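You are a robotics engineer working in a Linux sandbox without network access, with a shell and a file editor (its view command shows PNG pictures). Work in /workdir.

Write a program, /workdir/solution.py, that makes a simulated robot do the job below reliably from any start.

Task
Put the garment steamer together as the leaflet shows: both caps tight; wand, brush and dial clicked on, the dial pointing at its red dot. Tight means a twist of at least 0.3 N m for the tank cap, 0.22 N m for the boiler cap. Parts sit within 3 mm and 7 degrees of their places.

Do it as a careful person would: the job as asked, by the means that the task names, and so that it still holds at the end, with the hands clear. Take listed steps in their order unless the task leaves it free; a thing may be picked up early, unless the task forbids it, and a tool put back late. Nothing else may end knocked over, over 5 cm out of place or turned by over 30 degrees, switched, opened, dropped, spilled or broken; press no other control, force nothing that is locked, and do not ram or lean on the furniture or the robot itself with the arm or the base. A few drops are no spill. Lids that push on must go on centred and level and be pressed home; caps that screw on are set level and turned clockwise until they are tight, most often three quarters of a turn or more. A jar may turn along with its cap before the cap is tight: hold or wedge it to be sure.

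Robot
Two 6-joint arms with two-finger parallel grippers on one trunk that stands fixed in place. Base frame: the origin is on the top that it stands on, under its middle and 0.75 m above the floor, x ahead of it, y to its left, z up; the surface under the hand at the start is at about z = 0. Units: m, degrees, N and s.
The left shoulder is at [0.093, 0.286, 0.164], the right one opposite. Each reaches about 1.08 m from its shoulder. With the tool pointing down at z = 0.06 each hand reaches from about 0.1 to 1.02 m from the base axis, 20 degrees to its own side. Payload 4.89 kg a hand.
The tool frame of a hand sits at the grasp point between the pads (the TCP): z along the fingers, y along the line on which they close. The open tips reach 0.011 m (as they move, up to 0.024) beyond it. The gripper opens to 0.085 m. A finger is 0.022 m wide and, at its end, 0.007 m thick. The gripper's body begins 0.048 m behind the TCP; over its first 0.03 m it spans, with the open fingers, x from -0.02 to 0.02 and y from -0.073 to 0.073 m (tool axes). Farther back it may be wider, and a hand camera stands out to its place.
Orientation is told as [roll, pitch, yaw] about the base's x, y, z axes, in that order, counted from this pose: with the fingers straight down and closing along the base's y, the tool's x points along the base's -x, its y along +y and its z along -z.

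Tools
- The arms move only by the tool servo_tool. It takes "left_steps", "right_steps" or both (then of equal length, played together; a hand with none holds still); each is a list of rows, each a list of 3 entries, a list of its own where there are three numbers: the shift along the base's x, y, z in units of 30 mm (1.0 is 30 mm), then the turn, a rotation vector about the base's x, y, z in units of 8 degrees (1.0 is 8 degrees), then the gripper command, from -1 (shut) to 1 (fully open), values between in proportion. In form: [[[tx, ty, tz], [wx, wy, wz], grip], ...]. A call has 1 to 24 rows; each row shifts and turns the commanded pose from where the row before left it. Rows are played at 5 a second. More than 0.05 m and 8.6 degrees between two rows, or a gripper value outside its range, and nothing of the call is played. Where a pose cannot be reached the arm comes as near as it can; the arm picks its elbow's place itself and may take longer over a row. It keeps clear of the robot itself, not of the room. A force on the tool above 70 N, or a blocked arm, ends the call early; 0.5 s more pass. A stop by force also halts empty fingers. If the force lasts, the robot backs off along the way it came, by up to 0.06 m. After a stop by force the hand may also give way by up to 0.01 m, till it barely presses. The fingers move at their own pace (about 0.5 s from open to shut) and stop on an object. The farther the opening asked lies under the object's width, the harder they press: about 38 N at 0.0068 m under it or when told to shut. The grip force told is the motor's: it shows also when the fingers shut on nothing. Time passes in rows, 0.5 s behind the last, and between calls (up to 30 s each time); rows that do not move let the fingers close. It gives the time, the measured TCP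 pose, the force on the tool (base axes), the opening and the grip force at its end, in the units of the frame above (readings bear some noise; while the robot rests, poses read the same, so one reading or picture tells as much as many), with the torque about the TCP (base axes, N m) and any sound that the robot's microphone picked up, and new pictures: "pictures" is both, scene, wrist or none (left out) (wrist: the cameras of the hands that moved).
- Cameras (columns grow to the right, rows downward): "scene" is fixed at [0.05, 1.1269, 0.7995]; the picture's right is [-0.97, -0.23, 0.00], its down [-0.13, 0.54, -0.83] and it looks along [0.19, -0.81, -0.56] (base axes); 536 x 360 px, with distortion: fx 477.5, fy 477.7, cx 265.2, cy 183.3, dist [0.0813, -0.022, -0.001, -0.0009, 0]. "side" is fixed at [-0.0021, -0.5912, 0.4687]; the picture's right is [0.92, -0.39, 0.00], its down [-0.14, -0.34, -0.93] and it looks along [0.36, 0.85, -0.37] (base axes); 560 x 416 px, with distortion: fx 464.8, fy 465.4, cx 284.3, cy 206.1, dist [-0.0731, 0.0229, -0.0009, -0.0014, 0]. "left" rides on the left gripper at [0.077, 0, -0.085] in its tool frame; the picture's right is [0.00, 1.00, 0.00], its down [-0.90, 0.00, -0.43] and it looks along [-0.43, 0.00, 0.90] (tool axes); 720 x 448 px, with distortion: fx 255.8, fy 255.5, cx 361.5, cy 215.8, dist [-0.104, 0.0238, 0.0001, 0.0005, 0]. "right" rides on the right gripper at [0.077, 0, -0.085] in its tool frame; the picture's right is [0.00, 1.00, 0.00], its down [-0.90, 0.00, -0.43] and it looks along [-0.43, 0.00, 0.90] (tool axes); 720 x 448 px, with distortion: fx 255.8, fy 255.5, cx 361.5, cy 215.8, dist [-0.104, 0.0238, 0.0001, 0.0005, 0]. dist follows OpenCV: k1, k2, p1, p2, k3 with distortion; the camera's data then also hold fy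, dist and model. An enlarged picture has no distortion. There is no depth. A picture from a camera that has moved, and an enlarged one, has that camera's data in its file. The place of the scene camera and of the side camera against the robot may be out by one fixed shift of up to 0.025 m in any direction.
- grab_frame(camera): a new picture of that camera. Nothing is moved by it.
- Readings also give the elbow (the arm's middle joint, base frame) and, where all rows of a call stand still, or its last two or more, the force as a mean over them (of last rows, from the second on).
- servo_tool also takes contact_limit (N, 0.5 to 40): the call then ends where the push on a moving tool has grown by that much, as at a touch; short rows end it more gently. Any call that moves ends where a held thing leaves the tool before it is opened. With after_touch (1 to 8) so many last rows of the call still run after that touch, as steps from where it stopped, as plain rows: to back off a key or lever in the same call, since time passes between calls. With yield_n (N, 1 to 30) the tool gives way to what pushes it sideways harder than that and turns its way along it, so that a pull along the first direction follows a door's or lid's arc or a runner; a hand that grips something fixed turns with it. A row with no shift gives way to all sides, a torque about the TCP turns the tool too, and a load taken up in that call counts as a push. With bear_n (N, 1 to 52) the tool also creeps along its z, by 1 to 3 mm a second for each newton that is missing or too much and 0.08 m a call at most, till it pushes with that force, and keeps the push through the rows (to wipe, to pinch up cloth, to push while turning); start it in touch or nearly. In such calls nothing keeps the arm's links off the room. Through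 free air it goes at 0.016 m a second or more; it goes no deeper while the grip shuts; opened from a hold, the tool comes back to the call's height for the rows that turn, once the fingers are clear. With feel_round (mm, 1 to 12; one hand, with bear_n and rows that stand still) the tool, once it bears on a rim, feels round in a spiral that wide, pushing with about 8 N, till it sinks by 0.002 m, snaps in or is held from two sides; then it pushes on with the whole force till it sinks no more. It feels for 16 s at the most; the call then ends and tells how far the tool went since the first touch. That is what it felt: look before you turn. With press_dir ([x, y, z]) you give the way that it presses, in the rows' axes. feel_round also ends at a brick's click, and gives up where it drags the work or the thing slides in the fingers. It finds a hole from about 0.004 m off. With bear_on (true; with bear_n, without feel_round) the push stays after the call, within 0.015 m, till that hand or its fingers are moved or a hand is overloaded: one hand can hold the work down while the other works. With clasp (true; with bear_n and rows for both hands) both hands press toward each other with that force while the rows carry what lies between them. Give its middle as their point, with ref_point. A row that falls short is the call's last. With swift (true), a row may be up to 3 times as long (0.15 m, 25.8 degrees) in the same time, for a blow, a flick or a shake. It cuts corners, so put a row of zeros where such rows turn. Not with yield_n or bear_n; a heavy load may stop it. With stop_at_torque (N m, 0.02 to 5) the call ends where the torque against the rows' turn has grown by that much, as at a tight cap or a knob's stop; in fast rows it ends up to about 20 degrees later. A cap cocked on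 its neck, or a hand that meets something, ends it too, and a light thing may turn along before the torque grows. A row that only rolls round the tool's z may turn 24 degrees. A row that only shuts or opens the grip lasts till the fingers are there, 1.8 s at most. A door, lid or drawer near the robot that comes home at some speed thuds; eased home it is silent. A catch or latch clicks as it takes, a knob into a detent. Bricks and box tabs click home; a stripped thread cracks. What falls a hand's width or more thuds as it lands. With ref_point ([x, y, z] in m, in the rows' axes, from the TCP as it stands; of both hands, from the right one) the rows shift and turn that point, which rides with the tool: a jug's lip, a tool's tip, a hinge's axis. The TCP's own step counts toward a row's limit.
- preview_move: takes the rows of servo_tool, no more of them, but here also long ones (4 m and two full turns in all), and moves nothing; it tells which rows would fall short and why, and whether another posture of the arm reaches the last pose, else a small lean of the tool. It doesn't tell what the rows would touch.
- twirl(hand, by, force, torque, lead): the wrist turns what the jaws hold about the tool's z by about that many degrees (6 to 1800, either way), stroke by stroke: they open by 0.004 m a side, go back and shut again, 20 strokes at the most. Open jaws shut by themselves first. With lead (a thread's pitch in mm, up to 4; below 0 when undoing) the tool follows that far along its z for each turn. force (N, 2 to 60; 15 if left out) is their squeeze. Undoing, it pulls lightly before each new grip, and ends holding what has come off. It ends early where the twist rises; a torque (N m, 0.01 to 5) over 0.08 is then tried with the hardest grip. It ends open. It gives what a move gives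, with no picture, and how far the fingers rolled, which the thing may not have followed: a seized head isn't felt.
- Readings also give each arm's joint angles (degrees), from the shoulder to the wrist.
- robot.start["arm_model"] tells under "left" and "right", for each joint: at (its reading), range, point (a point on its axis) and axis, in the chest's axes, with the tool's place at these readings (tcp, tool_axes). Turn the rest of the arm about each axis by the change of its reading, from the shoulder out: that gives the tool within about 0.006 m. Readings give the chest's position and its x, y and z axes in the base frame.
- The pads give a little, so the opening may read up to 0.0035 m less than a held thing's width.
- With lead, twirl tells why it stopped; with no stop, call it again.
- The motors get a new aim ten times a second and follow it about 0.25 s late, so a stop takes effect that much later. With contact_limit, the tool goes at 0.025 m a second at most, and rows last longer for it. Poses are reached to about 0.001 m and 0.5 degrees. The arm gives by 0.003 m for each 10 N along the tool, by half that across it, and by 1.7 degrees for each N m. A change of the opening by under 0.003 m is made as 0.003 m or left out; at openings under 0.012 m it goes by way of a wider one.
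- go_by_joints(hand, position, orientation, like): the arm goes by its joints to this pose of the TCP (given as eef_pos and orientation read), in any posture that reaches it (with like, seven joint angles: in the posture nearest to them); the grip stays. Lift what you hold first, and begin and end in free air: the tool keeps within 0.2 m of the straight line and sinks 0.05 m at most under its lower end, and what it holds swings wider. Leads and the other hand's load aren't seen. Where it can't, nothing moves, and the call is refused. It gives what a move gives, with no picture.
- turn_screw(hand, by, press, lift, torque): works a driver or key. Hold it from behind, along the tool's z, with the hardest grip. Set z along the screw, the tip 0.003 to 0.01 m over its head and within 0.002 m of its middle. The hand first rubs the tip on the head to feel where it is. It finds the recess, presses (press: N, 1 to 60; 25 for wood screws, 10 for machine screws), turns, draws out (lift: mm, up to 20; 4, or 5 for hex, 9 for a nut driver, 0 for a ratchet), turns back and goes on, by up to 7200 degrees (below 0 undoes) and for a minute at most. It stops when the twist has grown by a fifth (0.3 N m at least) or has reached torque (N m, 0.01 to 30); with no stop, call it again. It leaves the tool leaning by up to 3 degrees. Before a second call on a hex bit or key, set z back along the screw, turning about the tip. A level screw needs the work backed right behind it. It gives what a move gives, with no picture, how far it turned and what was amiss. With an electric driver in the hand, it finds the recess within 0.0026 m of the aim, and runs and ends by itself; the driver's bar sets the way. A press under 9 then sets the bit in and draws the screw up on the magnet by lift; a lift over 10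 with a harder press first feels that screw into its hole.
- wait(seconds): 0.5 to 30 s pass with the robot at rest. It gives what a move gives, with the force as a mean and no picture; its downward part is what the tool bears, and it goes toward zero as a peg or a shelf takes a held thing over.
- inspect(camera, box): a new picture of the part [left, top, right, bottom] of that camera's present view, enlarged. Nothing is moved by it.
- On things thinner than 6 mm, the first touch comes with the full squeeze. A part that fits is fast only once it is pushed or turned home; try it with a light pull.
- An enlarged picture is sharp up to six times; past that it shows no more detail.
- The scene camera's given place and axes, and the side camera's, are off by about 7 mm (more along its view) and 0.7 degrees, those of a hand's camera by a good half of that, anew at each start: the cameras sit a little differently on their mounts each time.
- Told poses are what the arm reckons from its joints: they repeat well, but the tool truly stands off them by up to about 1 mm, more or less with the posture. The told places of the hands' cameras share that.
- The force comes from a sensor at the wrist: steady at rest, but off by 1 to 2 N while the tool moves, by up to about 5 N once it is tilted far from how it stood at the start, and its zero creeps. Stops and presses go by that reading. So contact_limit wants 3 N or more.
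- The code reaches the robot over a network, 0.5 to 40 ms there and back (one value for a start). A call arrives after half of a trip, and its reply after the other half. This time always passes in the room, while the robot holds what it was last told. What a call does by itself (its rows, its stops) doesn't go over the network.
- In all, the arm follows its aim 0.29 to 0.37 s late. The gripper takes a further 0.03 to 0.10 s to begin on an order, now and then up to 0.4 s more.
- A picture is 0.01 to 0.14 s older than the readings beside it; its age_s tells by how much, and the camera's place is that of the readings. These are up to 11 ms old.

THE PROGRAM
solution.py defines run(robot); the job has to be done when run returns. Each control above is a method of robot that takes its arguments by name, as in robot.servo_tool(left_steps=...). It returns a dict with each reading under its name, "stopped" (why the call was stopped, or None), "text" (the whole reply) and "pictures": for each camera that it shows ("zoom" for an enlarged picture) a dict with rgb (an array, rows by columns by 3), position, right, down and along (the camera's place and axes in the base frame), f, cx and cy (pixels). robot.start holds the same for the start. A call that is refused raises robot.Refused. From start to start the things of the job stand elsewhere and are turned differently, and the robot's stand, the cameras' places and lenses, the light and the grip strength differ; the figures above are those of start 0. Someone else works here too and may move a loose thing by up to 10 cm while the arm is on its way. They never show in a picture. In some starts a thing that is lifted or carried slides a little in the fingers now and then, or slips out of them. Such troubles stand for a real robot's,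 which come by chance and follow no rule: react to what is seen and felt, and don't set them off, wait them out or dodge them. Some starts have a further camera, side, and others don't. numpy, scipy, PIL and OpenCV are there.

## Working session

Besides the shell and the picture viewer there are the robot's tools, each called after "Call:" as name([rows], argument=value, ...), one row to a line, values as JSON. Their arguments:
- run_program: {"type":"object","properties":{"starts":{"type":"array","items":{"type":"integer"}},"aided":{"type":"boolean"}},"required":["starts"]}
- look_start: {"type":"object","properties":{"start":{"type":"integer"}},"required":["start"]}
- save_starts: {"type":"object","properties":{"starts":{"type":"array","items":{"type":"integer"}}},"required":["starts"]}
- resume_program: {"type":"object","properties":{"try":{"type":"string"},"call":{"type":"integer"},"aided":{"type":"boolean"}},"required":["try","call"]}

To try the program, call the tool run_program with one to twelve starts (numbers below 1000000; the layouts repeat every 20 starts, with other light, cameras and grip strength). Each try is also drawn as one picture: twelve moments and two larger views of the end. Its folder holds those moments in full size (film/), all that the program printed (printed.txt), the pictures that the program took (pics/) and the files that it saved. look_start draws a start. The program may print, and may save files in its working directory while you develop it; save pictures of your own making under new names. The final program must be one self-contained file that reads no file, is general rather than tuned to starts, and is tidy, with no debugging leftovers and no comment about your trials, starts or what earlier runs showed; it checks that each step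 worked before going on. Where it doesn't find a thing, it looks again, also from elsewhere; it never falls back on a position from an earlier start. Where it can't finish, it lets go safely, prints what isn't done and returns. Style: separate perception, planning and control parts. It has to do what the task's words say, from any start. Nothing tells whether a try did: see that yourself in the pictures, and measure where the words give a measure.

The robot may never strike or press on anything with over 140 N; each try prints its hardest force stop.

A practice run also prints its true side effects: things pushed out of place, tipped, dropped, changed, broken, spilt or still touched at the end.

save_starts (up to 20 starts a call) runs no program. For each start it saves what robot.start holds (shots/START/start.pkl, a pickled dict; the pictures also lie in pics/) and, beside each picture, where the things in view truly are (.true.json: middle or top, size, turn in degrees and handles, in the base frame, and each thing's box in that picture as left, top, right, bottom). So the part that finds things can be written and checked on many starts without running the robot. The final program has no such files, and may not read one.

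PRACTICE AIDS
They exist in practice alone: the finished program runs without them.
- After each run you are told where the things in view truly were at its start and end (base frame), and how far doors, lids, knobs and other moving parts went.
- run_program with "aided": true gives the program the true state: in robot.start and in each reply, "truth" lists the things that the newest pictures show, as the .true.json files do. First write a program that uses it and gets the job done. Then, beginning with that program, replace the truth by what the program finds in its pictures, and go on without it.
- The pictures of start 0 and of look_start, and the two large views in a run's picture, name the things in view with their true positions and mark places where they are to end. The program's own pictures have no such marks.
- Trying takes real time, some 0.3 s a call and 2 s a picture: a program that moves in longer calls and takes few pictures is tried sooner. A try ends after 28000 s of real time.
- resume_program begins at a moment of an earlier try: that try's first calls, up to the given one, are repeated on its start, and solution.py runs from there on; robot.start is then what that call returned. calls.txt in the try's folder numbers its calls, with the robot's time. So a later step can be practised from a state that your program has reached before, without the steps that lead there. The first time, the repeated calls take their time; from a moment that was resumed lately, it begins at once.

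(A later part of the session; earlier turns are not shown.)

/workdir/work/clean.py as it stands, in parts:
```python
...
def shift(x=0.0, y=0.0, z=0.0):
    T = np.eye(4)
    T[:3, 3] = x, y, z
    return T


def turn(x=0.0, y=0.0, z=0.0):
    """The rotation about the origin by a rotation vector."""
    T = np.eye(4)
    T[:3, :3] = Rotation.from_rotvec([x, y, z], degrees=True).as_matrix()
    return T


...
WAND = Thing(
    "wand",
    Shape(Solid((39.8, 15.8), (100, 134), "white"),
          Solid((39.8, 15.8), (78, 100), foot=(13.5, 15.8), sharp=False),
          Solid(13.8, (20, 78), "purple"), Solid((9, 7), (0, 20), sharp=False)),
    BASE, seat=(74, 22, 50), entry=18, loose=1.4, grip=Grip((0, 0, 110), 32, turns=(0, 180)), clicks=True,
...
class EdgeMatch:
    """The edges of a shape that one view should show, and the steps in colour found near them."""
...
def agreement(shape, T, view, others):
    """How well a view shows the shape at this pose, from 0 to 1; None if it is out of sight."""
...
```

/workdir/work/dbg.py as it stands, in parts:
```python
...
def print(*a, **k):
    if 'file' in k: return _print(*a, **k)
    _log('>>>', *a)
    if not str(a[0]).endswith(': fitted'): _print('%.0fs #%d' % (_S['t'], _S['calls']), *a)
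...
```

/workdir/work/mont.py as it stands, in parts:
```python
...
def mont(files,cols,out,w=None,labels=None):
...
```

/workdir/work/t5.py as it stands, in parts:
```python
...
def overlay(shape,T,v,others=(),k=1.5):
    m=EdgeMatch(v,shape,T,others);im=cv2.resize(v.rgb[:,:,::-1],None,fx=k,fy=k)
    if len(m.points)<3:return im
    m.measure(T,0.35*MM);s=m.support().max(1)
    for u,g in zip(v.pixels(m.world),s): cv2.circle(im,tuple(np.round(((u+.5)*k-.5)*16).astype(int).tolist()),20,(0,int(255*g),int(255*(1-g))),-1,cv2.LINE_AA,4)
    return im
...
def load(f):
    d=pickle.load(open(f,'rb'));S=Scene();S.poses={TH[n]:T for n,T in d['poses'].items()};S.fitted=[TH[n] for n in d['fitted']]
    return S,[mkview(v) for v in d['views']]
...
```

```bash
cd /workdir; ls; ls runs; ls runs/016*; cat runs/016*/log.txt | cut -c1-260 | sed -n 1,200p
```

```text
pics
runs
shots
solution.py
start0
work
002_start0
003_start0
004_start0
005_start0
006_start0
007_start0
008_start0
009_start0
010_start0
011_start0
012_start0
013_start0
014_start21
014_start27
014_start31
014_start38
014_start44
014_start49
015_start21
015_start27
016_start21
017_start21
calls.txt
film
film.png
log.txt
o002_limescale_trap.jpg
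o003_limescale_trap.jpg
o004_held_limescale_trap.jpg
o005_base.jpg
o006_held_limescale_trap.jpg
o007_base.jpg
o008_limescale_trap.jpg
o009_seal_ring.jpg
o010_seal_ring.jpg
o011_held_seal_ring.jpg
o012_base.jpg
o013_held_seal_ring.jpg
o014_base.jpg
pics
printed.txt
solution.py
survey001.pkl
survey015.pkl
survey016.pkl
survey017.pkl
survey018.pkl
survey019.pkl
survey020.pkl
survey021.pkl
survey022.pkl
survey023.pkl
survey024.pkl
   1.7 #1     . servo 5  [329.6, 0.7, 299.6] [-0.2, -0.1, -0.1] F [-0.6, 0.2, 0.4] Tz 0.01 gap 85.1 0.0 
  12.9 #6     . servo 7  [249.3, 259.8, 300.1] [0.1, 0.1, -0.1] F [-0.5, 0.2, 0.6] Tz 0.0 gap 85.1 0.1 
  13.7 #7     . servo 1  [250.9, 259.7, 269.5] [0.0, 0.1, -0.1] F [0.4, 0.5, 0.4] Tz 0.0 gap 85.1 0.1 
  15.2 #9     . servo 4  [380.2, 259.9, 270.3] [0.1, 0.2, -0.1] F [-0.7, 0.0, 1.1] Tz -0.02 gap 85.1 0.0 
  17.0 #11     . servo 5  [379.7, 79.4, 270.3] [0.1, -0.2, 0.5] F [-0.4, 0.0, 0.4] Tz 0.01 gap 85.1 0.0 
  18.4 #13     . servo 4  [250.0, 80.7, 270.1] [0.0, -0.4, -0.1] F [-0.2, -0.3, 0.2] Tz 0.01 gap 85.1 0.1 
  20.1 #15     . servo 5  [250.0, -100.0, 269.7] [-0.1, 0.2, 0.0] F [-0.6, 0.7, 0.5] Tz 0.0 gap 85.1 0.0 
  21.5 #17     . servo 4  [380.8, -100.6, 269.7] [0.1, 0.4, 0.1] F [-0.2, -0.6, 0.4] Tz -0.01 gap 85.1 0.0 
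  21.5 #18 find_base True (323.9 102.5 0.0 yaw 71.2 tilt 0.0)
  28.5 #19     . servo 9  [346.8, 61.9, 270.4] [-0.2, -0.4, -60.1] F [0.0, -0.6, -0.1] Tz -0.01 gap 85.1 0.0 
  29.9 #20     . servo 4  [347.2, 62.3, 164.6] [0.1, -0.2, -60.0] F [0.1, -0.5, 0.8] Tz 0.01 gap 85.1 0.0 
  33.0 #22     . servo 12  [365.1, 125.7, 164.9] [-0.2, 0.4, 29.8] F [-0.4, -0.3, 1.0] Tz -0.01 gap 85.1 0.2 
  36.1 #24     . servo 12  [300.1, 143.0, 164.8] [0.2, -0.1, 120.3] F [0.0, 0.2, 0.4] Tz -0.02 gap 85.1 0.1 
  38.9 #26     . servo 11  [280.9, 86.5, 164.6] [-0.2, -0.2, -160.2] F [0.5, 0.5, 0.5] Tz -0.02 gap 85.1 0.1 
  38.9 #27 calibrate (322.1 103.2 0.0 yaw 71.2 tilt 0.0) ([-0.3, 2.8, -12.0], [0.25, 0.06, 0.29])
  38.9 #27 survey 1 missing: ['wand']
  38.9 #27   found limescale trap (245.2 327.7 4.0 yaw 0.0 tilt 0.5) 0.64
  38.9 #27   found seal ring (221.2 -84.6 3.5 yaw -0.0 tilt 0.1) 0.81
  38.9 #27   found boiler cap (293.2 -86.9 3.9 yaw 0.0 tilt 0.4) 0.73
  38.9 #27   found dial (211.5 281.6 4.1 yaw -0.4 tilt 0.2) 0.56
  38.9 #27   found water tank (415.8 300.2 4.3 yaw -89.5 tilt 1.0) 0.66
  38.9 #27   found filter (330.8 325.8 4.0 yaw -0.0 tilt 0.6) 0.63
  38.9 #27   found tank cap (285.2 279.4 4.3 yaw -0.0 tilt 0.8) 0.63
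  38.9 #27   found brush (365.4 -89.0 3.5 yaw -91.7 tilt 0.1) 0.83
  58.4 #28     . servo 6  [194.3, 299.5, 164.7] [0.4, 0.2, -149.8] F [0.0, -0.5, 0.1] Tz 0.01 gap 85.1 0.1 
  59.4 #29     . servo 2  [196.8, 298.5, 114.5] [-0.2, 0.0, -149.9] F [-1.2, 0.3, 0.3] Tz 0.01 gap 85.1 0.0 
  59.4 #30 confirm limescale trap True (244.9 327.5 3.9 yaw 0.0 tilt 0.2) [0.87] o2 TRUE [0.245, 0.328, 0.032] yaw -90.0 tilt 0 z [0.004, 0.059] 
  60.9 #31     . servo 1  [196.9, 298.4, 114.6] [-0.2, 0.1, -149.9] F [-0.9, 0.5, 0.3] Tz 0.01 gap 30.0 0.2 
  61.9 #32     . servo 2  [245.2, 328.0, 114.6] [-0.1, -0.1, -150.4] F [-0.4, -0.2, 0.8] Tz 0.0 gap 30.0 0.1 
  62.7 #33     . servo 1  [244.7, 327.3, 92.8] [-0.1, -0.1, -149.9] F [-0.1, -0.2, 0.8] Tz -0.01 gap 30.0 0.0 
  62.7 #34 confirm limescale trap True (245.0 327.3 4.0 yaw 0.0 tilt 0.2) [0.87, 0.74] o3 TRUE [0.245, 0.328, 0.032] yaw -90.0 tilt 0 z [0.004, 0.059] 
  64.3 #35     . servo 4 {'contact_limit': 6} [245.2, 326.8, 77.4] [-0.1, -0.1, -149.9] F [-0.4, 0.0, 0.5] Tz 0.02 gap 30.0 0.0 
  65.1 #36     . servo 1 {'contact_limit': 6} [245.2, 326.9, 73.9] [0.1, -0.6, -149.9] F [-0.2, -0.1, 1.0] Tz 0.0 gap 30.0 0.0 
  66.1 #37     . servo 1  [246.0, 327.8, 74.1] [0.1, -0.6, -149.9] F [-0.8, -0.8, 1.5] Tz 0.0 gap 14.1 25.0 
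  67.5 #38     . servo 4  [246.0, 327.7, 98.4] [0.1, -0.6, -149.9] F [-0.4, -0.3, -0.3] Tz -0.01 gap 14.1 26.0 
  68.7 #39     . servo 1  [245.8, 327.7, 117.5] [0.1, -0.5, -149.9] F [-0.5, -0.4, -0.2] Tz 0.01 gap 14.1 25.1 
  71.1 #40     . servo 9  [233.1, 95.2, 116.7] [-0.2, 0.2, -158.5] F [-0.7, 1.0, 0.4] Tz 0.0 gap 14.1 24.4 
  71.1 #41 load limescale trap True foot moved [-1.0, 0.4, 0.6] rot [-0.0, -1.7, 0.0] 0.62 (232.1 94.7 46.0 yaw -8.5 tilt 1.0) o4 TRUE [0.233, 0.096, 0.074] yaw -99.0 tilt 1 z [0.046, 0.102]
  71.1 #41 confirm base True (322.2 103.2 0.1 yaw 71.3 tilt 0.0) [0.77] o5 TRUE [0.322, 0.104, 0.036] yaw 71.0 tilt 0 z [0.0, 0.072] 
  72.6 #42     . servo 2  [233.6, 95.8, 163.2] [-0.1, 0.1, -159.0] F [-0.7, -0.6, -0.4] Tz -0.02 gap 14.1 25.0 
  74.1 #43     . servo 4  [305.4, 123.9, 162.1] [0.1, 1.4, -158.5] F [-1.0, -0.4, -0.4] Tz -0.01 gap 14.1 25.0 
  74.9 #44     . servo 1  [305.5, 123.7, 153.4] [-0.1, 0.8, -159.0] F [-0.8, -0.2, 0.9] Tz 0.0 gap 14.1 25.0 
  74.9 #45 load limescale trap True foot moved [-0.1, 0.1, 0.3] rot [-0.0, 0.2, 0.0] 0.76 (305.2 123.2 82.4 yaw -9.0 tilt 0.2) o6 TRUE [0.306, 0.124, 0.111] yaw -99.0 tilt 2 z [0.083, 0.139]
  74.9 #45 confirm base True (322.1 103.2 0.4 yaw 71.2 tilt 0.0) [0.75, 0.64] o7 TRUE [0.322, 0.104, 0.036] yaw 71.0 tilt 0 z [0.0, 0.072] 
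  76.7 #46     . servo 2 {'contact_limit': 5} [306.2, 124.1, 149.9] [0.1, 1.5, -158.5] F [-0.4, 0.6, 0.6] Tz 0.01 gap 14.1 25.4 
  77.5 #47     . servo 1 {'contact_limit': 5} [305.7, 123.9, 147.7] [-0.1, 0.7, -159.1] F [-0.6, 0.1, -0.6] Tz 0.01 gap 14.1 24.8 
  78.3 #48     . servo 1 {'contact_limit': 5} [305.6, 123.6, 145.8] [0.4, 0.9, -158.6] F [0.2, -0.3, 0.2] Tz 0.01 gap 14.1 25.2 
  82.2 #49     . servo 16 {'contact_limit': 5} [306.0, 124.3, 102.3] [-0.3, 1.1, -158.6] F [-0.6, 0.3, 0.5] Tz 0.01 gap 14.1 25.2 stopped in row 16 (right hand): the force on the tool changed by as much as was asked; the commanded pose now 
  83.2 #50     . servo 1  [306.0, 124.3, 102.3] [-0.3, 1.1, -158.6] F [-0.5, 0.3, 0.8] Tz 0.01 gap 29.6 0.1 
  84.2 #51     . servo 2  [305.9, 124.1, 126.8] [-0.3, 1.2, -158.6] F [-0.6, 0.0, 0.3] Tz -0.02 gap 29.6 0.2 
  84.2 #52 confirm limescale trap True (306.6 124.0 32.7 yaw -8.6 tilt 0.2) [0.76] o8 TRUE [0.306, 0.125, 0.06] yaw -99.0 tilt 0 z [0.032, 0.087] [0.9, 0.3, 0.2]
  84.2 #52 >>> limescale trap: fitted
  86.6 #53     . servo 7  [163.7, -84.8, 126.1] [-0.2, 0.3, 180.0] F [-0.5, 0.7, 0.2] Tz 0.01 gap 29.6 0.0 
  87.6 #54     . servo 2  [164.4, -84.2, 67.3] [0.2, -0.1, 180.0] F [-0.9, 0.0, 0.6] Tz 0.0 gap 29.6 0.0 
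  87.6 #55 confirm seal ring True (221.4 -84.5 3.2 yaw 0.0 tilt 0.3) [0.89] o9 TRUE [0.221, -0.084, 0.008] yaw -92.0 tilt 0 z [0.004, 0.012] 
  89.3 #56     . servo 1  [164.6, -84.8, 67.0] [0.1, -0.1, 180.0] F [-0.4, -0.3, 0.3] Tz 0.01 gap 57.7 0.0 
  90.4 #57     . servo 2  [222.2, -84.5, 66.9] [0.0, -0.5, 180.0] F [-1.0, 0.2, 0.7] Tz -0.02 gap 57.7 0.1 
  91.2 #58     . servo 1  [220.8, -83.9, 45.2] [0.1, -0.4, 180.0] F [-0.8, 0.0, 1.0] Tz 0.01 gap 57.7 0.1 
  91.2 #59 confirm seal ring True (221.4 -84.4 3.5 yaw 0.0 tilt 0.4) [0.87, 0.72] o10 TRUE [0.221, -0.084, 0.008] yaw -92.0 tilt 0 z [0.004, 0.012] 
  92.6 #60     . servo 3 {'contact_limit': 6} [221.4, -84.8, 31.5] [0.1, -0.4, 180.0] F [-0.4, -0.1, 0.6] Tz 0.01 gap 57.7 0.0 
  93.4 #61     . servo 1 {'contact_limit': 6} [222.1, -83.8, 28.3] [0.4, 0.0, 180.0] F [-0.6, 0.3, 0.8] Tz 0.01 gap 57.7 0.0 
  94.6 #62     . servo 1  [221.8, -84.1, 28.8] [0.4, 0.1, 180.0] F [1.1, 0.9, 2.3] Tz 0.0 gap 31.4 2.1 
  96.0 #63     . servo 4  [221.3, -84.2, 53.5] [0.4, 0.0, 180.0] F [-0.5, 0.3, -0.7] Tz -0.02 gap 31.1 1.1 
  97.8 #64     . servo 4  [221.9, -84.0, 132.3] [0.4, 0.1, 180.0] F [-0.5, 0.2, -0.2] Tz -0.01 gap 31.1 1.9 
  99.9 #65     . servo 7  [239.4, 83.7, 132.6] [0.0, 0.0, -148.9] F [-0.6, 0.1, 0.6] Tz -0.01 gap 31.1 1.7 
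  99.9 #66 load seal ring True foot moved [-1.5, 0.6, 1.6] rot [0.0, -2.0, 0.0] 0.56 (238.1 82.2 105.7 yaw 31.1 tilt 2.3) o11 TRUE [0.239, 0.083, 0.112] yaw -61.0 tilt 0 z [0.108, 0.116]
  99.9 #66 confirm base True (322.6 103.3 0.4 yaw 71.3 tilt 0.0) [0.77] o12 TRUE [0.322, 0.104, 0.036] yaw 71.0 tilt 0 z [0.0, 0.072] 
 101.9 #67     . servo 4  [306.5, 124.0, 131.6] [-0.2, 2.3, -148.5] F [0.0, -0.2, 0.5] Tz -0.01 gap 31.1 1.1 
 102.7 #68     . servo 1  [307.2, 125.2, 125.1] [0.3, 2.6, -149.0] F [-0.3, 0.7, 1.5] Tz 0.01 gap 31.1 1.9 
 102.7 #69 load seal ring True foot moved [-0.2, -0.0, -0.8] rot [-0.0, 1.0, 0.0] 0.67 (306.8 124.1 99.0 yaw 31.0 tilt 1.3) o13 TRUE [0.307, 0.125, 0.104] yaw -61.0 tilt 3 z [0.099, 0.109]
 102.7 #69 confirm base True (322.5 103.3 0.7 yaw 71.4 tilt 0.0) [0.73, 0.58] o14 TRUE [0.322, 0.104, 0.036] yaw 71.0 tilt 0 z [0.0, 0.072] 
 104.4 #70     . servo 2 {'contact_limit': 5} [306.7, 124.8, 119.9] [-0.3, 1.1, -148.3] F [-0.9, -0.1, 0.5] Tz 0.0 gap 31.1 1.8 
 105.2 #71     . servo 1 {'contact_limit': 5} [306.9, 124.8, 119.0] [0.2, 1.3, -148.8] F [-0.6, -0.1, 1.0] Tz 0.01 gap 31.1 1.2 
 106.2 #72     . servo 2 {'contact_limit': 5} [306.9, 124.7, 115.7] [0.2, 1.3, -148.8] F [0.1, -0.1, 0.3] Tz 0.0 gap 31.1 1.5 
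 108.6 #73     . servo 15 {'contact_limit': 5} [306.7, 124.9, 94.8] [-0.3, 1.1, -148.3] F [-0.2, 0.0, 0.5] Tz 0.0 gap 42.2 29.8 stopped in row 9 (right hand): the force on the tool changed by as much as was asked; the commanded pose now l
 109.5 #74     . servo 1  [307.0, 125.0, 124.1] [0.1, 1.5, -148.8] F [-0.2, 0.2, -0.4] Tz -0.01 gap 30.7 0.1 stopped in row 1 (right hand): the held thing left the tool; the commanded pose is now the measured one
 109.5 #74 >>> seal ring: stopped in row 1 (right hand): the held thing left the tool; the commanded pose is now the measured one
 110.5 #75     . servo 1  [307.0, 125.0, 124.1] [0.1, 1.5, -148.8] F [-0.4, 0.2, -0.4] Tz -0.01 gap 57.7 0.0 
 111.3 #76     . servo 1  [306.8, 124.7, 164.6] [0.0, 1.6, -148.8] F [-0.1, 0.3, -0.2] Tz -0.01 gap 57.7 0.1 
 112.8 #77     . servo 4  [306.8, 124.7, 269.5] [0.0, 1.5, -148.8] F [0.2, 0.4, 0.0] Tz 0.0 gap 57.7 0.0 
 118.2 #78     . servo 24  [254.8, 247.2, 269.8] [0.1, -0.2, 20.4] F [-0.3, -0.1, 0.9] Tz 0.0 gap 57.7 0.0 
 119.4 #79     . servo 3  [249.8, 259.7, 269.8] [0.0, -0.2, 0.0] F [-0.6, -0.4, 0.7] Tz 0.0 gap 57.7 0.2 
 121.7 #81     . servo 4  [379.9, 260.1, 270.1] [0.1, 0.1, 0.0] F [-0.4, -0.3, 0.4] Tz -0.02 gap 57.7 0.0 
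 123.4 #83     . servo 5  [379.7, 79.9, 270.2] [-0.1, 0.1, 0.0] F [-0.5, 0.0, 0.3] Tz 0.01 gap 57.7 0.1 
 125.7 #85     . servo 4  [250.6, 80.6, 269.3] [0.0, 0.0, -0.1] F [-0.5, -0.5, 0.9] Tz 0.0 gap 57.7 0.2 
 127.3 #87     . servo 5  [249.8, -99.8, 270.3] [0.2, 0.0, 0.3] F [-0.7, 0.4, 0.6] Tz 0.0 gap 57.7 0.1 
 129.0 #89     . servo 4  [380.1, -100.5, 270.3] [-0.4, 0.0, -0.2] F [-0.8, -0.1, 0.8] Tz 0.01 gap 57.7 0.1 
 129.0 #90 survey 15 missing: ['seal ring', 'wand']
 136.9 #91     . servo 12  [400.0, -101.1, 270.4] [0.4, 0.1, 89.8] F [-1.4, 0.6, 0.2] Tz 0.02 gap 57.7 0.0 
 138.8 #93     . servo 6  [199.8, -99.0, 270.4] [-0.2, -0.2, 90.0] F [-0.3, 0.0, 0.4] Tz 0.0 gap 57.7 0.1 
 141.9 #95     . servo 12  [420.0, 79.6, 270.0] [0.5, 0.1, -179.9] F [-1.1, -0.3, 0.2] Tz 0.0 gap 57.7 0.0 
 143.5 #97     . servo 5  [249.9, 80.3, 270.2] [-0.4, 0.1, 179.9] F [0.1, -0.1, 1.1] Tz -0.01 gap 57.7 0.1 
 149.2 #99     . servo 24  [215.0, 207.1, 270.0] [-0.1, -0.3, -11.6] F [-0.4, -0.5, -0.1] Tz 0.01 gap 57.7 0.0 
 151.8 #100     . servo 10  [200.4, 258.1, 269.6] [-0.1, -0.3, -89.6] F [-0.5, -0.3, -0.1] Tz 0.0 gap 57.7 0.1 
 153.4 #102     . servo 5  [380.0, 260.0, 270.2] [0.1, 0.1, -90.5] F [-0.2, 0.2, 0.8] Tz -0.01 gap 57.7 0.1 
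 153.4 #103 survey 16 missing: ['seal ring', 'wand']
 153.4 #103 >>> seal ring: the seal ring is nowhere to be seen
 162.7 #104     . servo 1  [380.0, 260.3, 309.9] [0.3, 0.2, -90.5] F [0.0, 0.5, 0.0] Tz 0.0 gap 57.7 0.0 
 165.8 #105     . servo 12  [250.5, 260.7, 309.7] [-0.3, -0.2, 0.3] F [-0.4, 0.4, 0.5] Tz -0.02 gap 57.7 0.0 
 166.6 #106     . servo 1  [249.4, 259.6, 270.7] [0.0, 0.3, 0.3] F [-0.9, -0.4, 0.2] Tz 0.0 gap 57.7 0.1 
 168.0 #108     . servo 4  [380.7, 260.1, 269.6] [0.2, 0.0, -0.2] F [-0.7, -0.4, 0.1] Tz 0.01 gap 57.7 0.0 
 169.7 #110     . servo 5  [379.2, 79.8, 270.2] [-0.1, -0.3, -0.2] F [-0.4, 0.2, 0.5] Tz 0.0 gap 57.7 0.0 
 171.2 #112     . servo 4  [249.6, 79.9, 270.2] [0.1, 0.0, -0.2] F [0.4, 0.0, 0.1] Tz 0.0 gap 57.7 0.0 
 172.8 #114     . servo 5  [250.2, -99.8, 269.8] [0.2, 0.2, 0.6] F [-0.1, 0.3, 0.1] Tz 0.0 gap 57.7 0.1 
 174.5 #116     . servo 4  [380.7, -100.8, 269.7] [-0.4, 0.0, -0.4] F [-0.6, 1.0, 0.6] Tz -0.01 gap 57.7 0.0 
 174.5 #117 survey 17 missing: ['seal ring', 'wand']
 182.0 #118     . servo 12  [400.5, -99.3, 269.8] [0.2, 0.1, 90.1] F [-1.2, 0.5, 0.4] Tz 0.01 gap 57.7 0.0 
 183.9 #120     . servo 6  [199.6, -99.7, 269.6] [-0.4, -0.2, 89.8] F [-0.2, -0.1, 0.2] Tz 0.01 gap 57.7 0.1 
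 187.0 #122     . servo 12  [419.3, 79.6, 269.7] [0.3, 0.0, -179.6] F [-0.7, -0.3, 0.5] Tz 0.01 gap 57.7 0.1 
 188.6 #124     . servo 5  [250.2, 79.5, 269.9] [0.2, 0.2, 179.6] F [0.5, -0.1, 0.3] Tz 0.01 gap 57.7 0.0 
 194.3 #126     . servo 24  [215.5, 209.3, 270.7] [-0.2, -0.5, -11.7] F [-0.3, -0.4, 0.1] Tz 0.0 gap 57.7 0.0 
 196.9 #127     . servo 10  [200.5, 261.4, 270.5] [0.2, -0.2, -89.6] F [-0.4, -0.1, 0.0] Tz 0.0 gap 57.7 0.1 
 198.5 #129     . servo 5  [379.9, 260.3, 269.5] [-0.4, 0.1, -90.0] F [-1.0, 0.2, 0.0] Tz 0.0 gap 57.7 0.2 
 198.5 #130 survey 18 missing: ['seal ring', 'wand']
 198.5 #130 >>> seal ring: the seal ring is nowhere to be seen
 207.5 #131     . servo 1  [380.5, 259.7, 309.7] [-0.2, 0.2, -90.0] F [-0.5, 1.0, -0.4] Tz 0.0 gap 57.7 0.1 
 210.5 #132     . servo 12  [249.4, 259.7, 310.1] [-0.1, -0.3, -0.1] F [-0.2, 0.3, 0.3] Tz -0.01 gap 57.7 0.0 
 211.3 #133     . servo 1  [249.7, 260.0, 269.5] [-0.1, -0.2, -0.2] F [-0.7, 1.0, 1.2] Tz 0.0 gap 57.7 0.0 
 212.8 #135     . servo 4  [380.4, 260.6, 270.7] [0.2, 0.4, 0.3] F [-0.2, 0.1, 1.2] Tz -0.02 gap 57.7 0.1 
 214.4 #137     . servo 5  [379.8, 79.4, 269.9] [-0.1, -0.1, -0.1] F [-0.4, 0.6, 0.1] Tz -0.02 gap 57.7 0.0 
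 215.9 #139     . servo 4  [250.2, 79.8, 269.5] [0.0, 0.1, -0.1] F [-0.1, 0.0, 0.0] Tz 0.0 gap 57.7 0.1 
 217.6 #141     . servo 5  [250.4, -99.5, 269.8] [0.1, -0.2, 0.2] F [-0.4, 0.0, 0.4] Tz -0.01 gap 57.7 0.0 
 219.2 #143     . servo 4  [379.8, -100.6, 270.2] [-0.1, 0.1, -0.4] F [-0.6, 0.6, 0.7] Tz 0.0 gap 57.7 0.1 
 219.2 #144 survey 19 missing: ['seal ring', 'wand']
 226.9 #145     . servo 12  [400.0, -99.1, 270.0] [0.2, 0.1, 90.5] F [-0.7, 0.1, 0.7] Tz 0.0 gap 57.7 0.0 
 228.8 #147     . servo 6  [199.1, -100.7, 270.1] [-0.3, 0.0, 89.8] F [0.2, 0.2, -0.2] Tz -0.01 gap 57.7 0.0 
 231.9 #149     . servo 12  [420.3, 79.9, 269.9] [0.1, 0.0, -179.9] F [-0.5, -0.2, 0.0] Tz -0.02 gap 57.7 0.0 
 233.6 #151     . servo 5  [250.4, 79.6, 270.3] [0.0, -0.2, 179.9] F [0.3, 0.1, 0.7] Tz -0.01 gap 57.7 0.1 
 239.2 #153     . servo 24  [214.9, 208.6, 269.9] [-0.1, 0.3, -12.0] F [-1.2, -0.5, 0.1] Tz 0.01 gap 57.7 0.1 
 241.8 #154     . servo 10  [200.6, 261.7, 269.8] [-0.4, 0.1, -90.2] F [-0.3, -0.4, 0.6] Tz -0.01 gap 57.7 0.1 
 243.5 #156     . servo 5  [380.0, 259.6, 270.2] [0.0, -0.2, -90.0] F [-0.4, 0.2, 0.6] Tz -0.02 gap 57.7 0.1 
 243.5 #157 survey 20 missing: ['seal ring', 'wand']
 243.5 #157 >>> seal ring: the seal ring is nowhere to be seen
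 253.1 #158     . servo 1  [379.8, 259.3, 310.5] [0.1, -0.1, -90.1] F [-0.2, 0.1, 0.1] Tz -0.01 gap 57.7 0.0 
 256.2 #159     . servo 12  [250.0, 260.8, 310.8] [0.3, -0.1, 0.3] F [-0.1, 0.1, 0.6] Tz -0.02 gap 57.7 0.0 
 257.0 #160     . servo 1  [250.0, 259.6, 269.2] [-0.2, 0.3, 0.3] F [-0.3, 0.2, 0.2] Tz 0.01 gap 57.7 0.0 
 258.4 #162     . servo 4  [380.3, 259.9, 270.3] [0.2, 0.1, -0.2] F [-0.7, 0.3, 0.3] Tz -0.01 gap 57.7 0.0 
 260.3 #164     . servo 5  [380.0, 80.6, 270.4] [0.0, -0.2, -0.2] F [-0.7, 0.8, 0.4] Tz -0.01 gap 57.7 0.0 
 261.7 #166     . servo 4  [249.1, 79.3, 269.8] [-0.1, -0.3, -0.2] F [-0.1, -0.6, 0.3] Tz -0.01 gap 57.7 0.2 
 263.4 #168     . servo 5  [250.0, -99.0, 269.3] [0.2, 0.2, 0.4] F [-0.4, -0.3, 0.1] Tz -0.01 gap 57.7 0.1 
 264.9 #170     . servo 4  [381.0, -100.3, 270.4] [-0.3, 0.3, 0.0] F [-0.7, -0.2, 0.6] Tz 0.0 gap 57.7 0.1 
 264.9 #171 survey 21 missing: ['seal ring', 'wand']
 272.7 #172     . servo 12  [399.3, -100.6, 270.6] [0.4, -0.1, 89.8] F [-0.7, 0.5, 0.5] Tz -0.01 gap 57.7 0.1 
 274.6 #174     . servo 6  [199.8, -100.1, 269.3] [-0.7, -0.2, 89.9] F [-0.3, 0.0, -0.1] Tz 0.0 gap 57.7 0.1 
 277.7 #176     . servo 12  [420.4, 80.6, 270.4] [0.4, 0.2, -179.8] F [-0.7, -0.1, 0.3] Tz 0.0 gap 57.7 0.0 
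 279.3 #178     . servo 5  [248.9, 80.3, 270.4] [0.0, -0.2, 180.0] F [0.2, -0.1, -0.5] Tz 0.0 gap 57.7 0.0 
 285.0 #180     . servo 24  [214.9, 206.9, 270.6] [-0.1, -0.1, -11.9] F [-0.4, 0.6, 0.4] Tz -0.01 gap 57.7 0.0 
 287.6 #181     . servo 10  [200.2, 258.8, 270.2] [-0.2, 0.0, -90.1] F [-0.3, 0.5, 0.5] Tz 0.0 gap 57.7 0.0 
 289.3 #183     . servo 5  [380.7, 259.1, 270.6] [0.1, 0.0, -90.0] F [-0.7, 0.1, -0.2] Tz 0.0 gap 57.7 0.0 
 289.3 #184 survey 22 missing: ['seal ring', 'wand']
 289.3 #184 >>> seal ring: the seal ring is nowhere to be seen
 298.8 #185     . servo 1  [380.5, 259.4, 309.7] [0.2, 0.0, -90.0] F [-0.7, 0.2, -0.3] Tz 0.01 gap 57.7 0.0 
 301.8 #186     . servo 12  [248.6, 260.1, 310.1] [0.2, 0.1, 0.1] F [-0.4, 0.4, -0.1] Tz -0.02 gap 57.7 0.1 
 302.6 #187     . servo 1  [250.5, 260.6, 270.7] [-0.3, -0.1, 0.0] F [-0.9, 0.4, 0.5] Tz 0.01 gap 57.7 0.1 
 304.1 #189     . servo 4  [380.4, 259.9, 269.7] [0.0, 0.0, 0.0] F [-0.7, 0.1, 0.0] Tz -0.01 gap 57.7 0.1 
 305.8 #191     . servo 5  [379.1, 79.6, 270.0] [0.2, -0.1, 0.1] F [-1.5, 0.7, 0.5] Tz 0.0 gap 57.7 0.1 
 307.2 #193     . servo 4  [250.5, 79.7, 270.0] [-0.2, 0.0, -0.4] F [0.3, 0.5, -0.1] Tz -0.01 gap 57.7 0.0 
 309.1 #195     . servo 5  [250.4, -99.2, 269.9] [0.1, 0.1, 0.3] F [0.1, 0.5, 0.3] Tz 0.01 gap 57.7 0.1 
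 310.7 #197     . servo 4  [380.3, -100.5, 269.8] [0.1, 0.2, -0.3] F [-1.0, -0.2, 0.4] Tz 0.0 gap 57.7 0.1 
 310.7 #198 survey 23 missing: ['seal ring', 'wand']
 318.7 #199     . servo 12  [400.0, -100.6, 269.7] [0.0, 0.0, 90.2] F [-0.8, 0.0, -0.6] Tz 0.01 gap 57.7 0.0 
 320.6 #201     . servo 6  [199.2, -99.7, 270.6] [-0.6, -0.2, 89.9] F [0.3, 0.2, 0.0] Tz -0.01 gap 57.7 0.0 
 323.7 #203     . servo 12  [420.8, 80.1, 269.1] [0.7, -0.1, -179.8] F [-1.1, 0.1, 0.0] Tz -0.01 gap 57.7 0.0 
 325.4 #205     . servo 5  [250.1, 79.8, 270.6] [-0.1, 0.2, 179.8] F [0.2, 0.9, 0.0] Tz -0.01 gap 57.7 0.0 
 331.1 #207     . servo 24  [214.6, 209.2, 270.1] [-0.4, -0.3, -11.6] F [0.0, -0.1, 0.6] Tz 0.0 gap 57.7 0.0 
 333.7 #208     . servo 10  [200.4, 261.5, 270.0] [-0.2, -0.4, -90.0] F [-0.6, -0.1, 0.2] Tz -0.02 gap 57.7 0.0 
 335.4 #210     . servo 5  [380.5, 259.1, 270.2] [-0.1, 0.1, -90.0] F [-0.8, 0.5, 0.5] Tz -0.01 gap 57.7 0.0 
 335.4 #211 survey 24 missing: ['seal ring', 'wand']
 335.4 #211 >>> seal ring: the seal ring is nowhere to be seen
 345.3 #212     . servo 1  [380.0, 259.2, 309.9] [0.1, 0.2, -90.0] F [-0.1, 0.0, 0.0] Tz -0.02 gap 57.7 0.1 
 345.3 #212 >>> Stopped: gave up on the seal ring
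 346.3 #213     . servo 2  [379.9, 259.3, 360.0] [0.1, 0.2, -90.0] F [-0.2, 0.3, -0.2] Tz -0.02 gap 57.7 0.1 
 346.3 #213 >>> Not done: seal ring, boiler cap, dial, water tank, filter, tank cap, wand, brush
```

View /workdir/start0/pics/000_right.png

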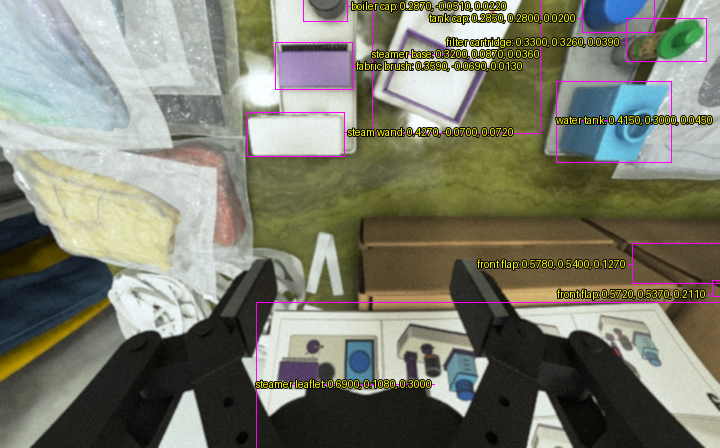

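```bash
cd /workdir; cat work/t5.py work/mont.py; python3 work/t5.py runs/016_start21/survey001.pkl wand; ls runs/014_start21 runs/015_start21 | head -60
```

```text
import pickle,sys,time
exec(open('/workdir/work/clean.py').read())
sys.path.insert(0,'/workdir/work');import mont
TH={t.name:t for t in(BASE,*STEPS)}
def desc(T): return '(%.1f %.1f %.1f yaw %.1f tilt %.1f)'%(*(T[:3,3]*1e3),heading(T[:,0]),angle_between(T[:3,2],UP))
def overlay(shape,T,v,others=(),k=1.5):
    m=EdgeMatch(v,shape,T,others);im=cv2.resize(v.rgb[:,:,::-1],None,fx=k,fy=k)
    if len(m.points)<3:return im
    m.measure(T,0.35*MM);s=m.support().max(1)
    for u,g in zip(v.pixels(m.world),s): cv2.circle(im,tuple(np.round(((u+.5)*k-.5)*16).astype(int).tolist()),20,(0,int(255*g),int(255*(1-g))),-1,cv2.LINE_AA,4)
    return im
def mkview(v):
    P=v['pose'];return View(dict(rgb=cv2.imdecode(v['png'],1),f=v['focal'][0],fy=v['focal'][1],cx=v['centre'][0],cy=v['centre'][1],position=P[:3,3],right=P[:3,0],down=P[:3,1],along=P[:3,2]),np.eye(4),[(gripper(v['gap']),v['tool'])])
def load(f):
    d=pickle.load(open(f,'rb'));S=Scene();S.poses={TH[n]:T for n,T in d['poses'].items()};S.fitted=[TH[n] for n in d['fitted']]
    return S,[mkview(v) for v in d['views']]
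if __name__=='__main__':
    S,V=load(sys.argv[1]);part=TH[sys.argv[2]];t=time.time()
    P=Planes(V,1.5)
    for c in P.candidates(part,shift(z=3*MM),4):
        T,sc=measure(part.shape,c,V,S.bodies(part),(3,3,3,1,1,3),3);print(desc(c),desc(T),np.round(sc,2),round(time.time()-t,1))
import sys,cv2,numpy as np
def mont(files,cols,out,w=None,labels=None):
    ims=[cv2.imread(f) if isinstance(f,str) else f for f in files]
    if w is None: w=ims[0].shape[1]
    ims=[cv2.resize(i,(w,int(i.shape[0]*w/i.shape[1])),interpolation=cv2.INTER_AREA if i.shape[1]>w else cv2.INTER_CUBIC) for i in ims]
    h=max(i.shape[0] for i in ims)
    rows=(len(ims)+cols-1)//cols
    M=np.zeros((rows*h,cols*w,3),np.uint8)
    for k,i in enumerate(ims):
        i=i.copy()
        t=labels[k] if labels else (files[k][-28:] if isinstance(files[k],str) else str(k))
        cv2.putText(i,t,(3,14),0,0.45,(0,0,0),3);cv2.putText(i,t,(3,14),0,0.45,(0,255,255),1)
        M[k//cols*h:k//cols*h+i.shape[0],k%cols*w:k%cols*w+w]=i
    cv2.imwrite(out,M)
if __name__=='__main__':
    mont(sys.argv[4:],int(sys.argv[2]),sys.argv[1],int(sys.argv[3]))
(428.0 -90.0 3.0 yaw -90.0 tilt 0.0) (429.1 -90.2 3.0 yaw -91.0 tilt 0.2) [0.31 0.18 0.39 0.   0.08 0.5 ] 1.1
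(224.0 -92.0 3.0 yaw 180.0 tilt 0.0) (221.6 -90.4 4.3 yaw 178.7 tilt 0.4) [0.05 0.11 0.19 0.21] 1.2
(268.0 -168.0 3.0 yaw 0.0 tilt 0.0) (270.3 -165.4 4.1 yaw 0.9 tilt 0.8) [0.18 0.18 0.2  0.18] 1.3
(290.0 -238.0 3.0 yaw 0.0 tilt 0.0) (288.7 -236.8 1.7 yaw -0.4 tilt 0.8) [0.   0.19 0.19] 1.4
runs/014_start21:
calls.txt
film
film.png
pics
printed.txt
rec.pkl
solution.py

runs/015_start21:
calls.txt
film
film.png
log.txt
pics
printed.txt
solution.py
```

```bash
cd /workdir; cat > /tmp/a.py <<'E'
import sys; sys.argv=['x']
exec(open('/workdir/work/t5.py').read().split("if __name__")[0])
S,V=load('runs/016_start21/survey001.pkl')
T=shift(.4291,-.0902,.0035)@turn(z=-91)
ims=[]
for v in V:
    m=EdgeMatch(v,WAND.shape,T,[])
    if len(m.points)>25:
        print(len(m.points),agreement(WAND.shape,T,v,[]));ims.append(overlay(WAND.shape,T,v,k=1))
mont.mont(ims,2,'work/m.png',720)
E
python3 /tmp/a.py
```

```text
37 0.31379381839885223
200 0.3842017611284647
40 0.0
39 0.060855728123543854
159 0.4506852794514215
```

View /workdir/work/m.png

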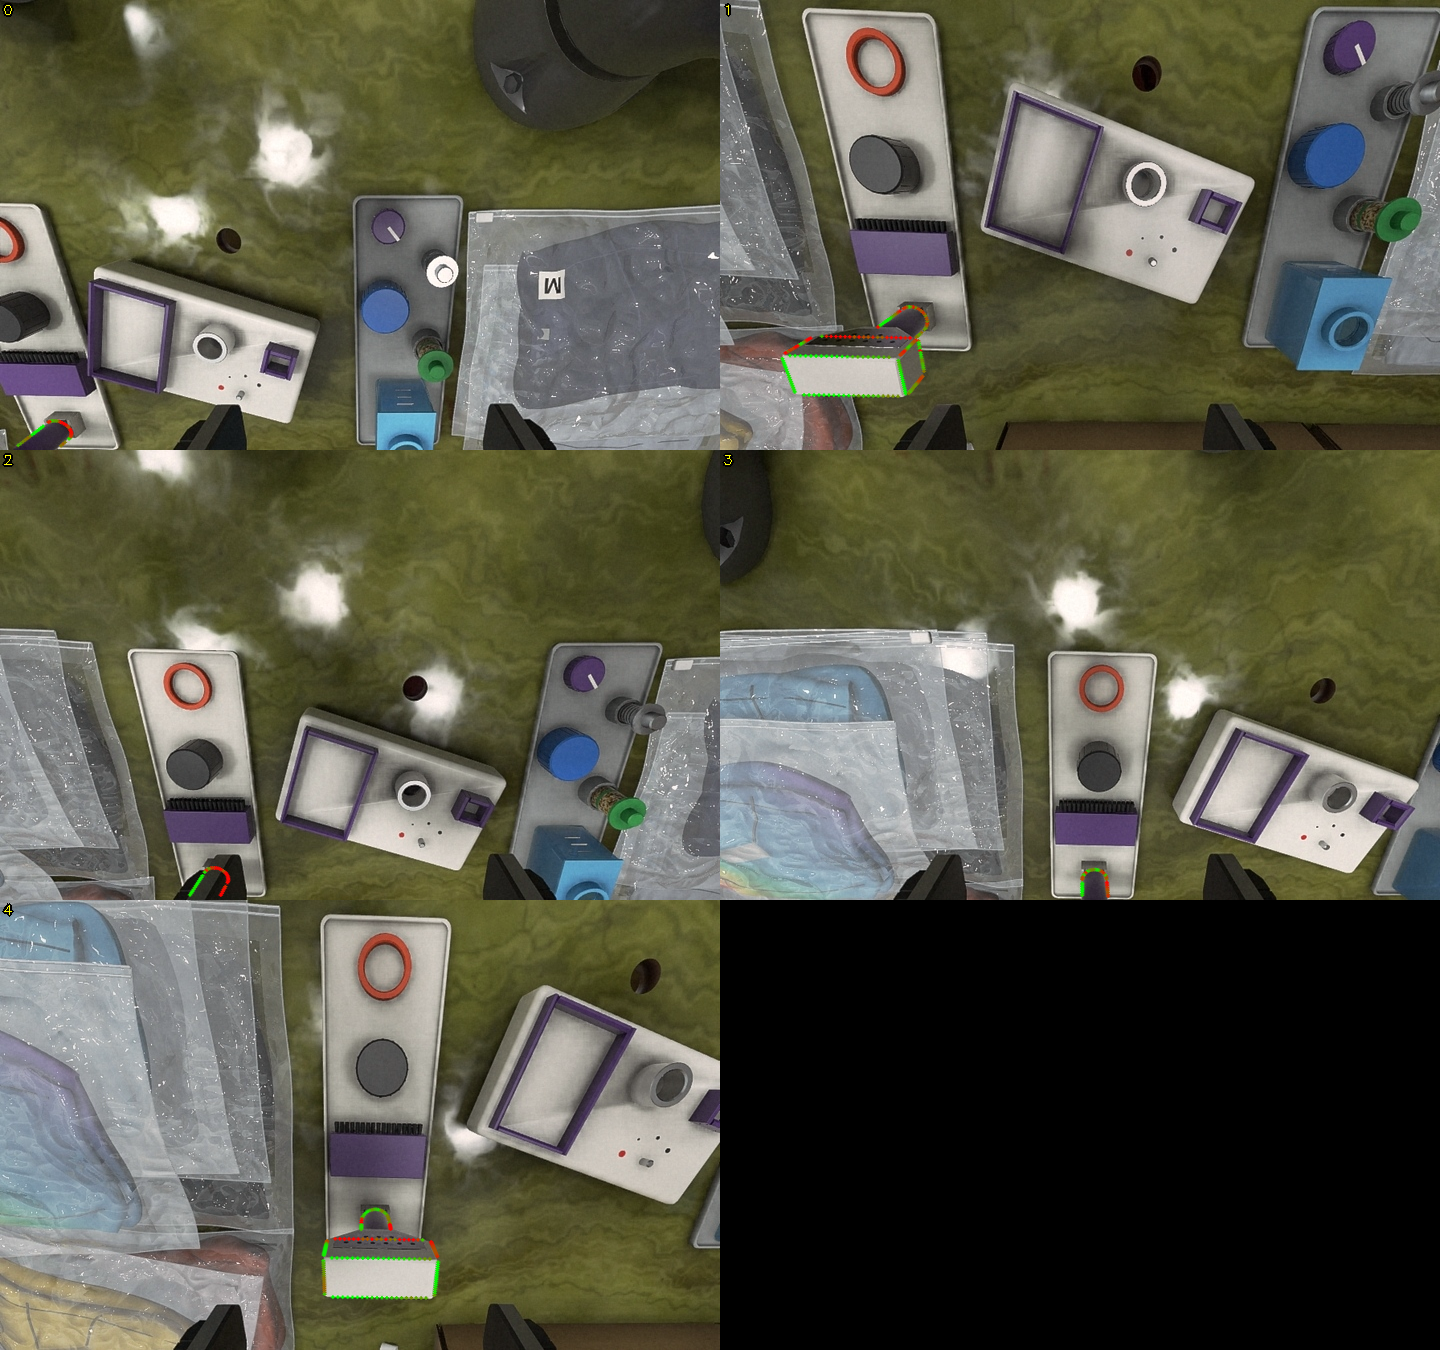

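```bash
cd /workdir; grep -rhoE "the commanded pose[^|]*" runs/0*/printed.txt runs/0*/calls.txt | cut -c1-260 | sort | uniq -c | sort -rn | head; sed -n 1,60p runs/017_start21/printed.txt | cut -c1-200 | head -70
```

```text
     46 the commanded pose now lies on the row's line, as far along as the tool got
     10 the commanded pose is now the measured one
still  (0, 0, 0) (0, 0, 0) | err [ 0.   0.  -0.1] [0.1 0.1 0. ]
still  (0, 0, 0) (0, 0, 0) | err [ 0.   0.  -0.1] [0.1 0.1 0. ]
down   (0, 0, -2.5) (0, 0, 0) | err [ 0.1 -0.1  0. ] [0.1 0.1 0. ]
down   (0, 0, -2.5) (0, 0, 0) | err [ 0.1  0.  -0.2] [0.1 0.1 0. ]
down   (0, 0, -2.5) (0, 0, 0) | err [ 0.1 -0.1 -0.2] [0.1 0.1 0. ]
down   (0, 0, -2.5) (0, 0, 0) | err [ 0.1 -0.1  0.4] [0.1 0.1 0. ]
down   (0, 0, -2.5) (0, 0, 0) | err [ 0.1 -0.1 -0.4] [0.1 0.1 0. ]
downg  (0, 0, -2.5) (0, 0, 0) | err [ 0.4 -0.2  0.2] [0.1 0.1 0. ]
downg  (0, 0, -2.5) (0, 0, 0) | err [ 0.  -0.2 -0.3] [0.1 0.1 0. ]
downg  (0, 0, -2.5) (0, 0, 0) | err [0.3 0.  0.1] [0.1 0.1 0. ]
long   (0, 0, -30) (0, 0, 0) | err [0.4 0.  0. ] [0.1 0.1 0. ]
dx     (0.3, 0, -2) (0, 0, 0) | err [0.  0.  0.1] [0.1 0.1 0. ]
dx     (0.3, 0, -2) (0, 0, 0) | err [-0.3  0.   0. ] [0.1 0.1 0. ]
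dx     (0.3, 0, -2) (0, 0, 0) | err [-0.6  0.  -0.1] [0.1 0.1 0. ]
dx     (0.3, 0, -2) (0, 0, 0) | err [-0.  -0.6  0.1] [0.1 0.1 0. ]
dx     (0.3, 0, -2) (0, 0, 0) | err [0.3 0.3 0. ] [0.1 0.1 0. ]
dy     (0, 0.3, -2) (0, 0, 0) | err [0.2 0.  0.1] [0.1 0.1 0. ]
dy     (0, 0.3, -2) (0, 0, 0) | err [-0.3  0.2 -0.1] [0.1 0.1 0. ]
dy     (0, 0.3, -2) (0, 0, 0) | err [-0.4 -0.1  0.1] [0.1 0.1 0. ]
dy     (0, 0.3, -2) (0, 0, 0) | err [-0.5 -0.5 -0.4] [0.1 0.1 0. ]
dy     (0, 0.3, -2) (0, 0, 0) | err [ 0.2  0.1 -0.3] [0.1 0.1 0. ]
dx0    (-0.3, 0, 0) (0, 0, 0) | err [ 0.5  0.  -0.1] [0.1 0.1 0. ]
dx0    (-0.3, 0, 0) (0, 0, 0) | err [-0.6 -0.1 -0.4] [0.1 0.1 0. ]
dx0    (-0.3, 0, 0) (0, 0, 0) | err [-0.3 -0.1 -0.4] [0.1 0.1 0. ]
dx0    (-0.3, 0, 0) (0, 0, 0) | err [ 0.  -0.1 -0.4] [0.1 0.1 0. ]
rot    (0, 0, -2) (0, 0.2, 0) | err [ 0.1 -0.3 -0.4] [ 0.4  0.3 -0. ]
rot    (0, 0, -2) (0, 0.2, 0) | err [ 0.  -0.2 -0.4] [ 0.4  0.1 -0. ]
rot    (0, 0, -2) (0, 0.2, 0) | err [ 0.3 -0.2 -0.6] [ 0.4 -0.1 -0. ]
rot    (0, 0, -2) (0, 0.2, 0) | err [ 0.1 -0.1 -0.7] [ 0.3  0.4 -0. ]
rot    (0, 0, -2) (0, 0.2, 0) | err [-0.1 -0.1  0.2] [ 0.4  0.2 -0. ]
rot0   (0, 0, 0) (0.2, 0, 0) | err [-0.1 -0.2  0.2] [ 0.2  0.2 -0. ]
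rot0   (0, 0, 0) (0.2, 0, 0) | err [-0.1 -0.2  0.2] [ 0.   0.2 -0. ]
rot0   (0, 0, 0) (0.2, 0, 0) | err [-0.1 -0.3  0.3] [ 0.5  0.3 -0. ]
far    (40, 40, 30) (0, 0, 20) | err [-0.4  0.  -0.2] [0.2 0.4 0.1]
back   (-40, -40, 0) (0, 0, -20) | err [-0.2 -0.5  0.3] [0.3 0.4 0.2]
dn     (0, 0, -30) (0, 0, 0) | err [ 0.  -0.1 -0.2] [0.3 0.4 0.1]
still  (0, 0, 0) (0, 0, 0) | err [-0.1 -0.2  0. ] [0.3 0.4 0.1]
far    (40, 40, 30) (0, 0, 20) | err [ 0.2 -0.5 -0.6] [ 0.   0.5 -0.1]
back   (-40, -40, 0) (0, 0, -20) | err [-0.3 -0.4 -0.6] [ 0.3  0.3 -0. ]
dn     (0, 0, -30) (0, 0, 0) | err [ 0.4  0.  -0.1] [0.2 0.4 0.1]
still  (0, 0, 0) (0, 0, 0) | err [ 0.3 -0.1  0.2] [0.2 0.4 0.1]
far    (40, 40, 30) (0, 0, 20) | err [-0.7  0.  -0.9] [-0.   0.4 -0.1]
back   (-40, -40, 0) (0, 0, -20) | err [ 0.1  0.  -0.4] [0.4 0.1 0.2]
dn     (0, 0, -30) (0, 0, 0) | err [ 0.  -0.7 -0.1] [0.3 0.1 0.3]
still  (0, 0, 0) (0, 0, 0) | err [ 0.  -0.7  0. ] [0.3 0.1 0.3]
[260, 100, 460, 300] (450, 720, 3) 555.6
[300, 100, 420, 330] (450, 720, 3) 486.5
```

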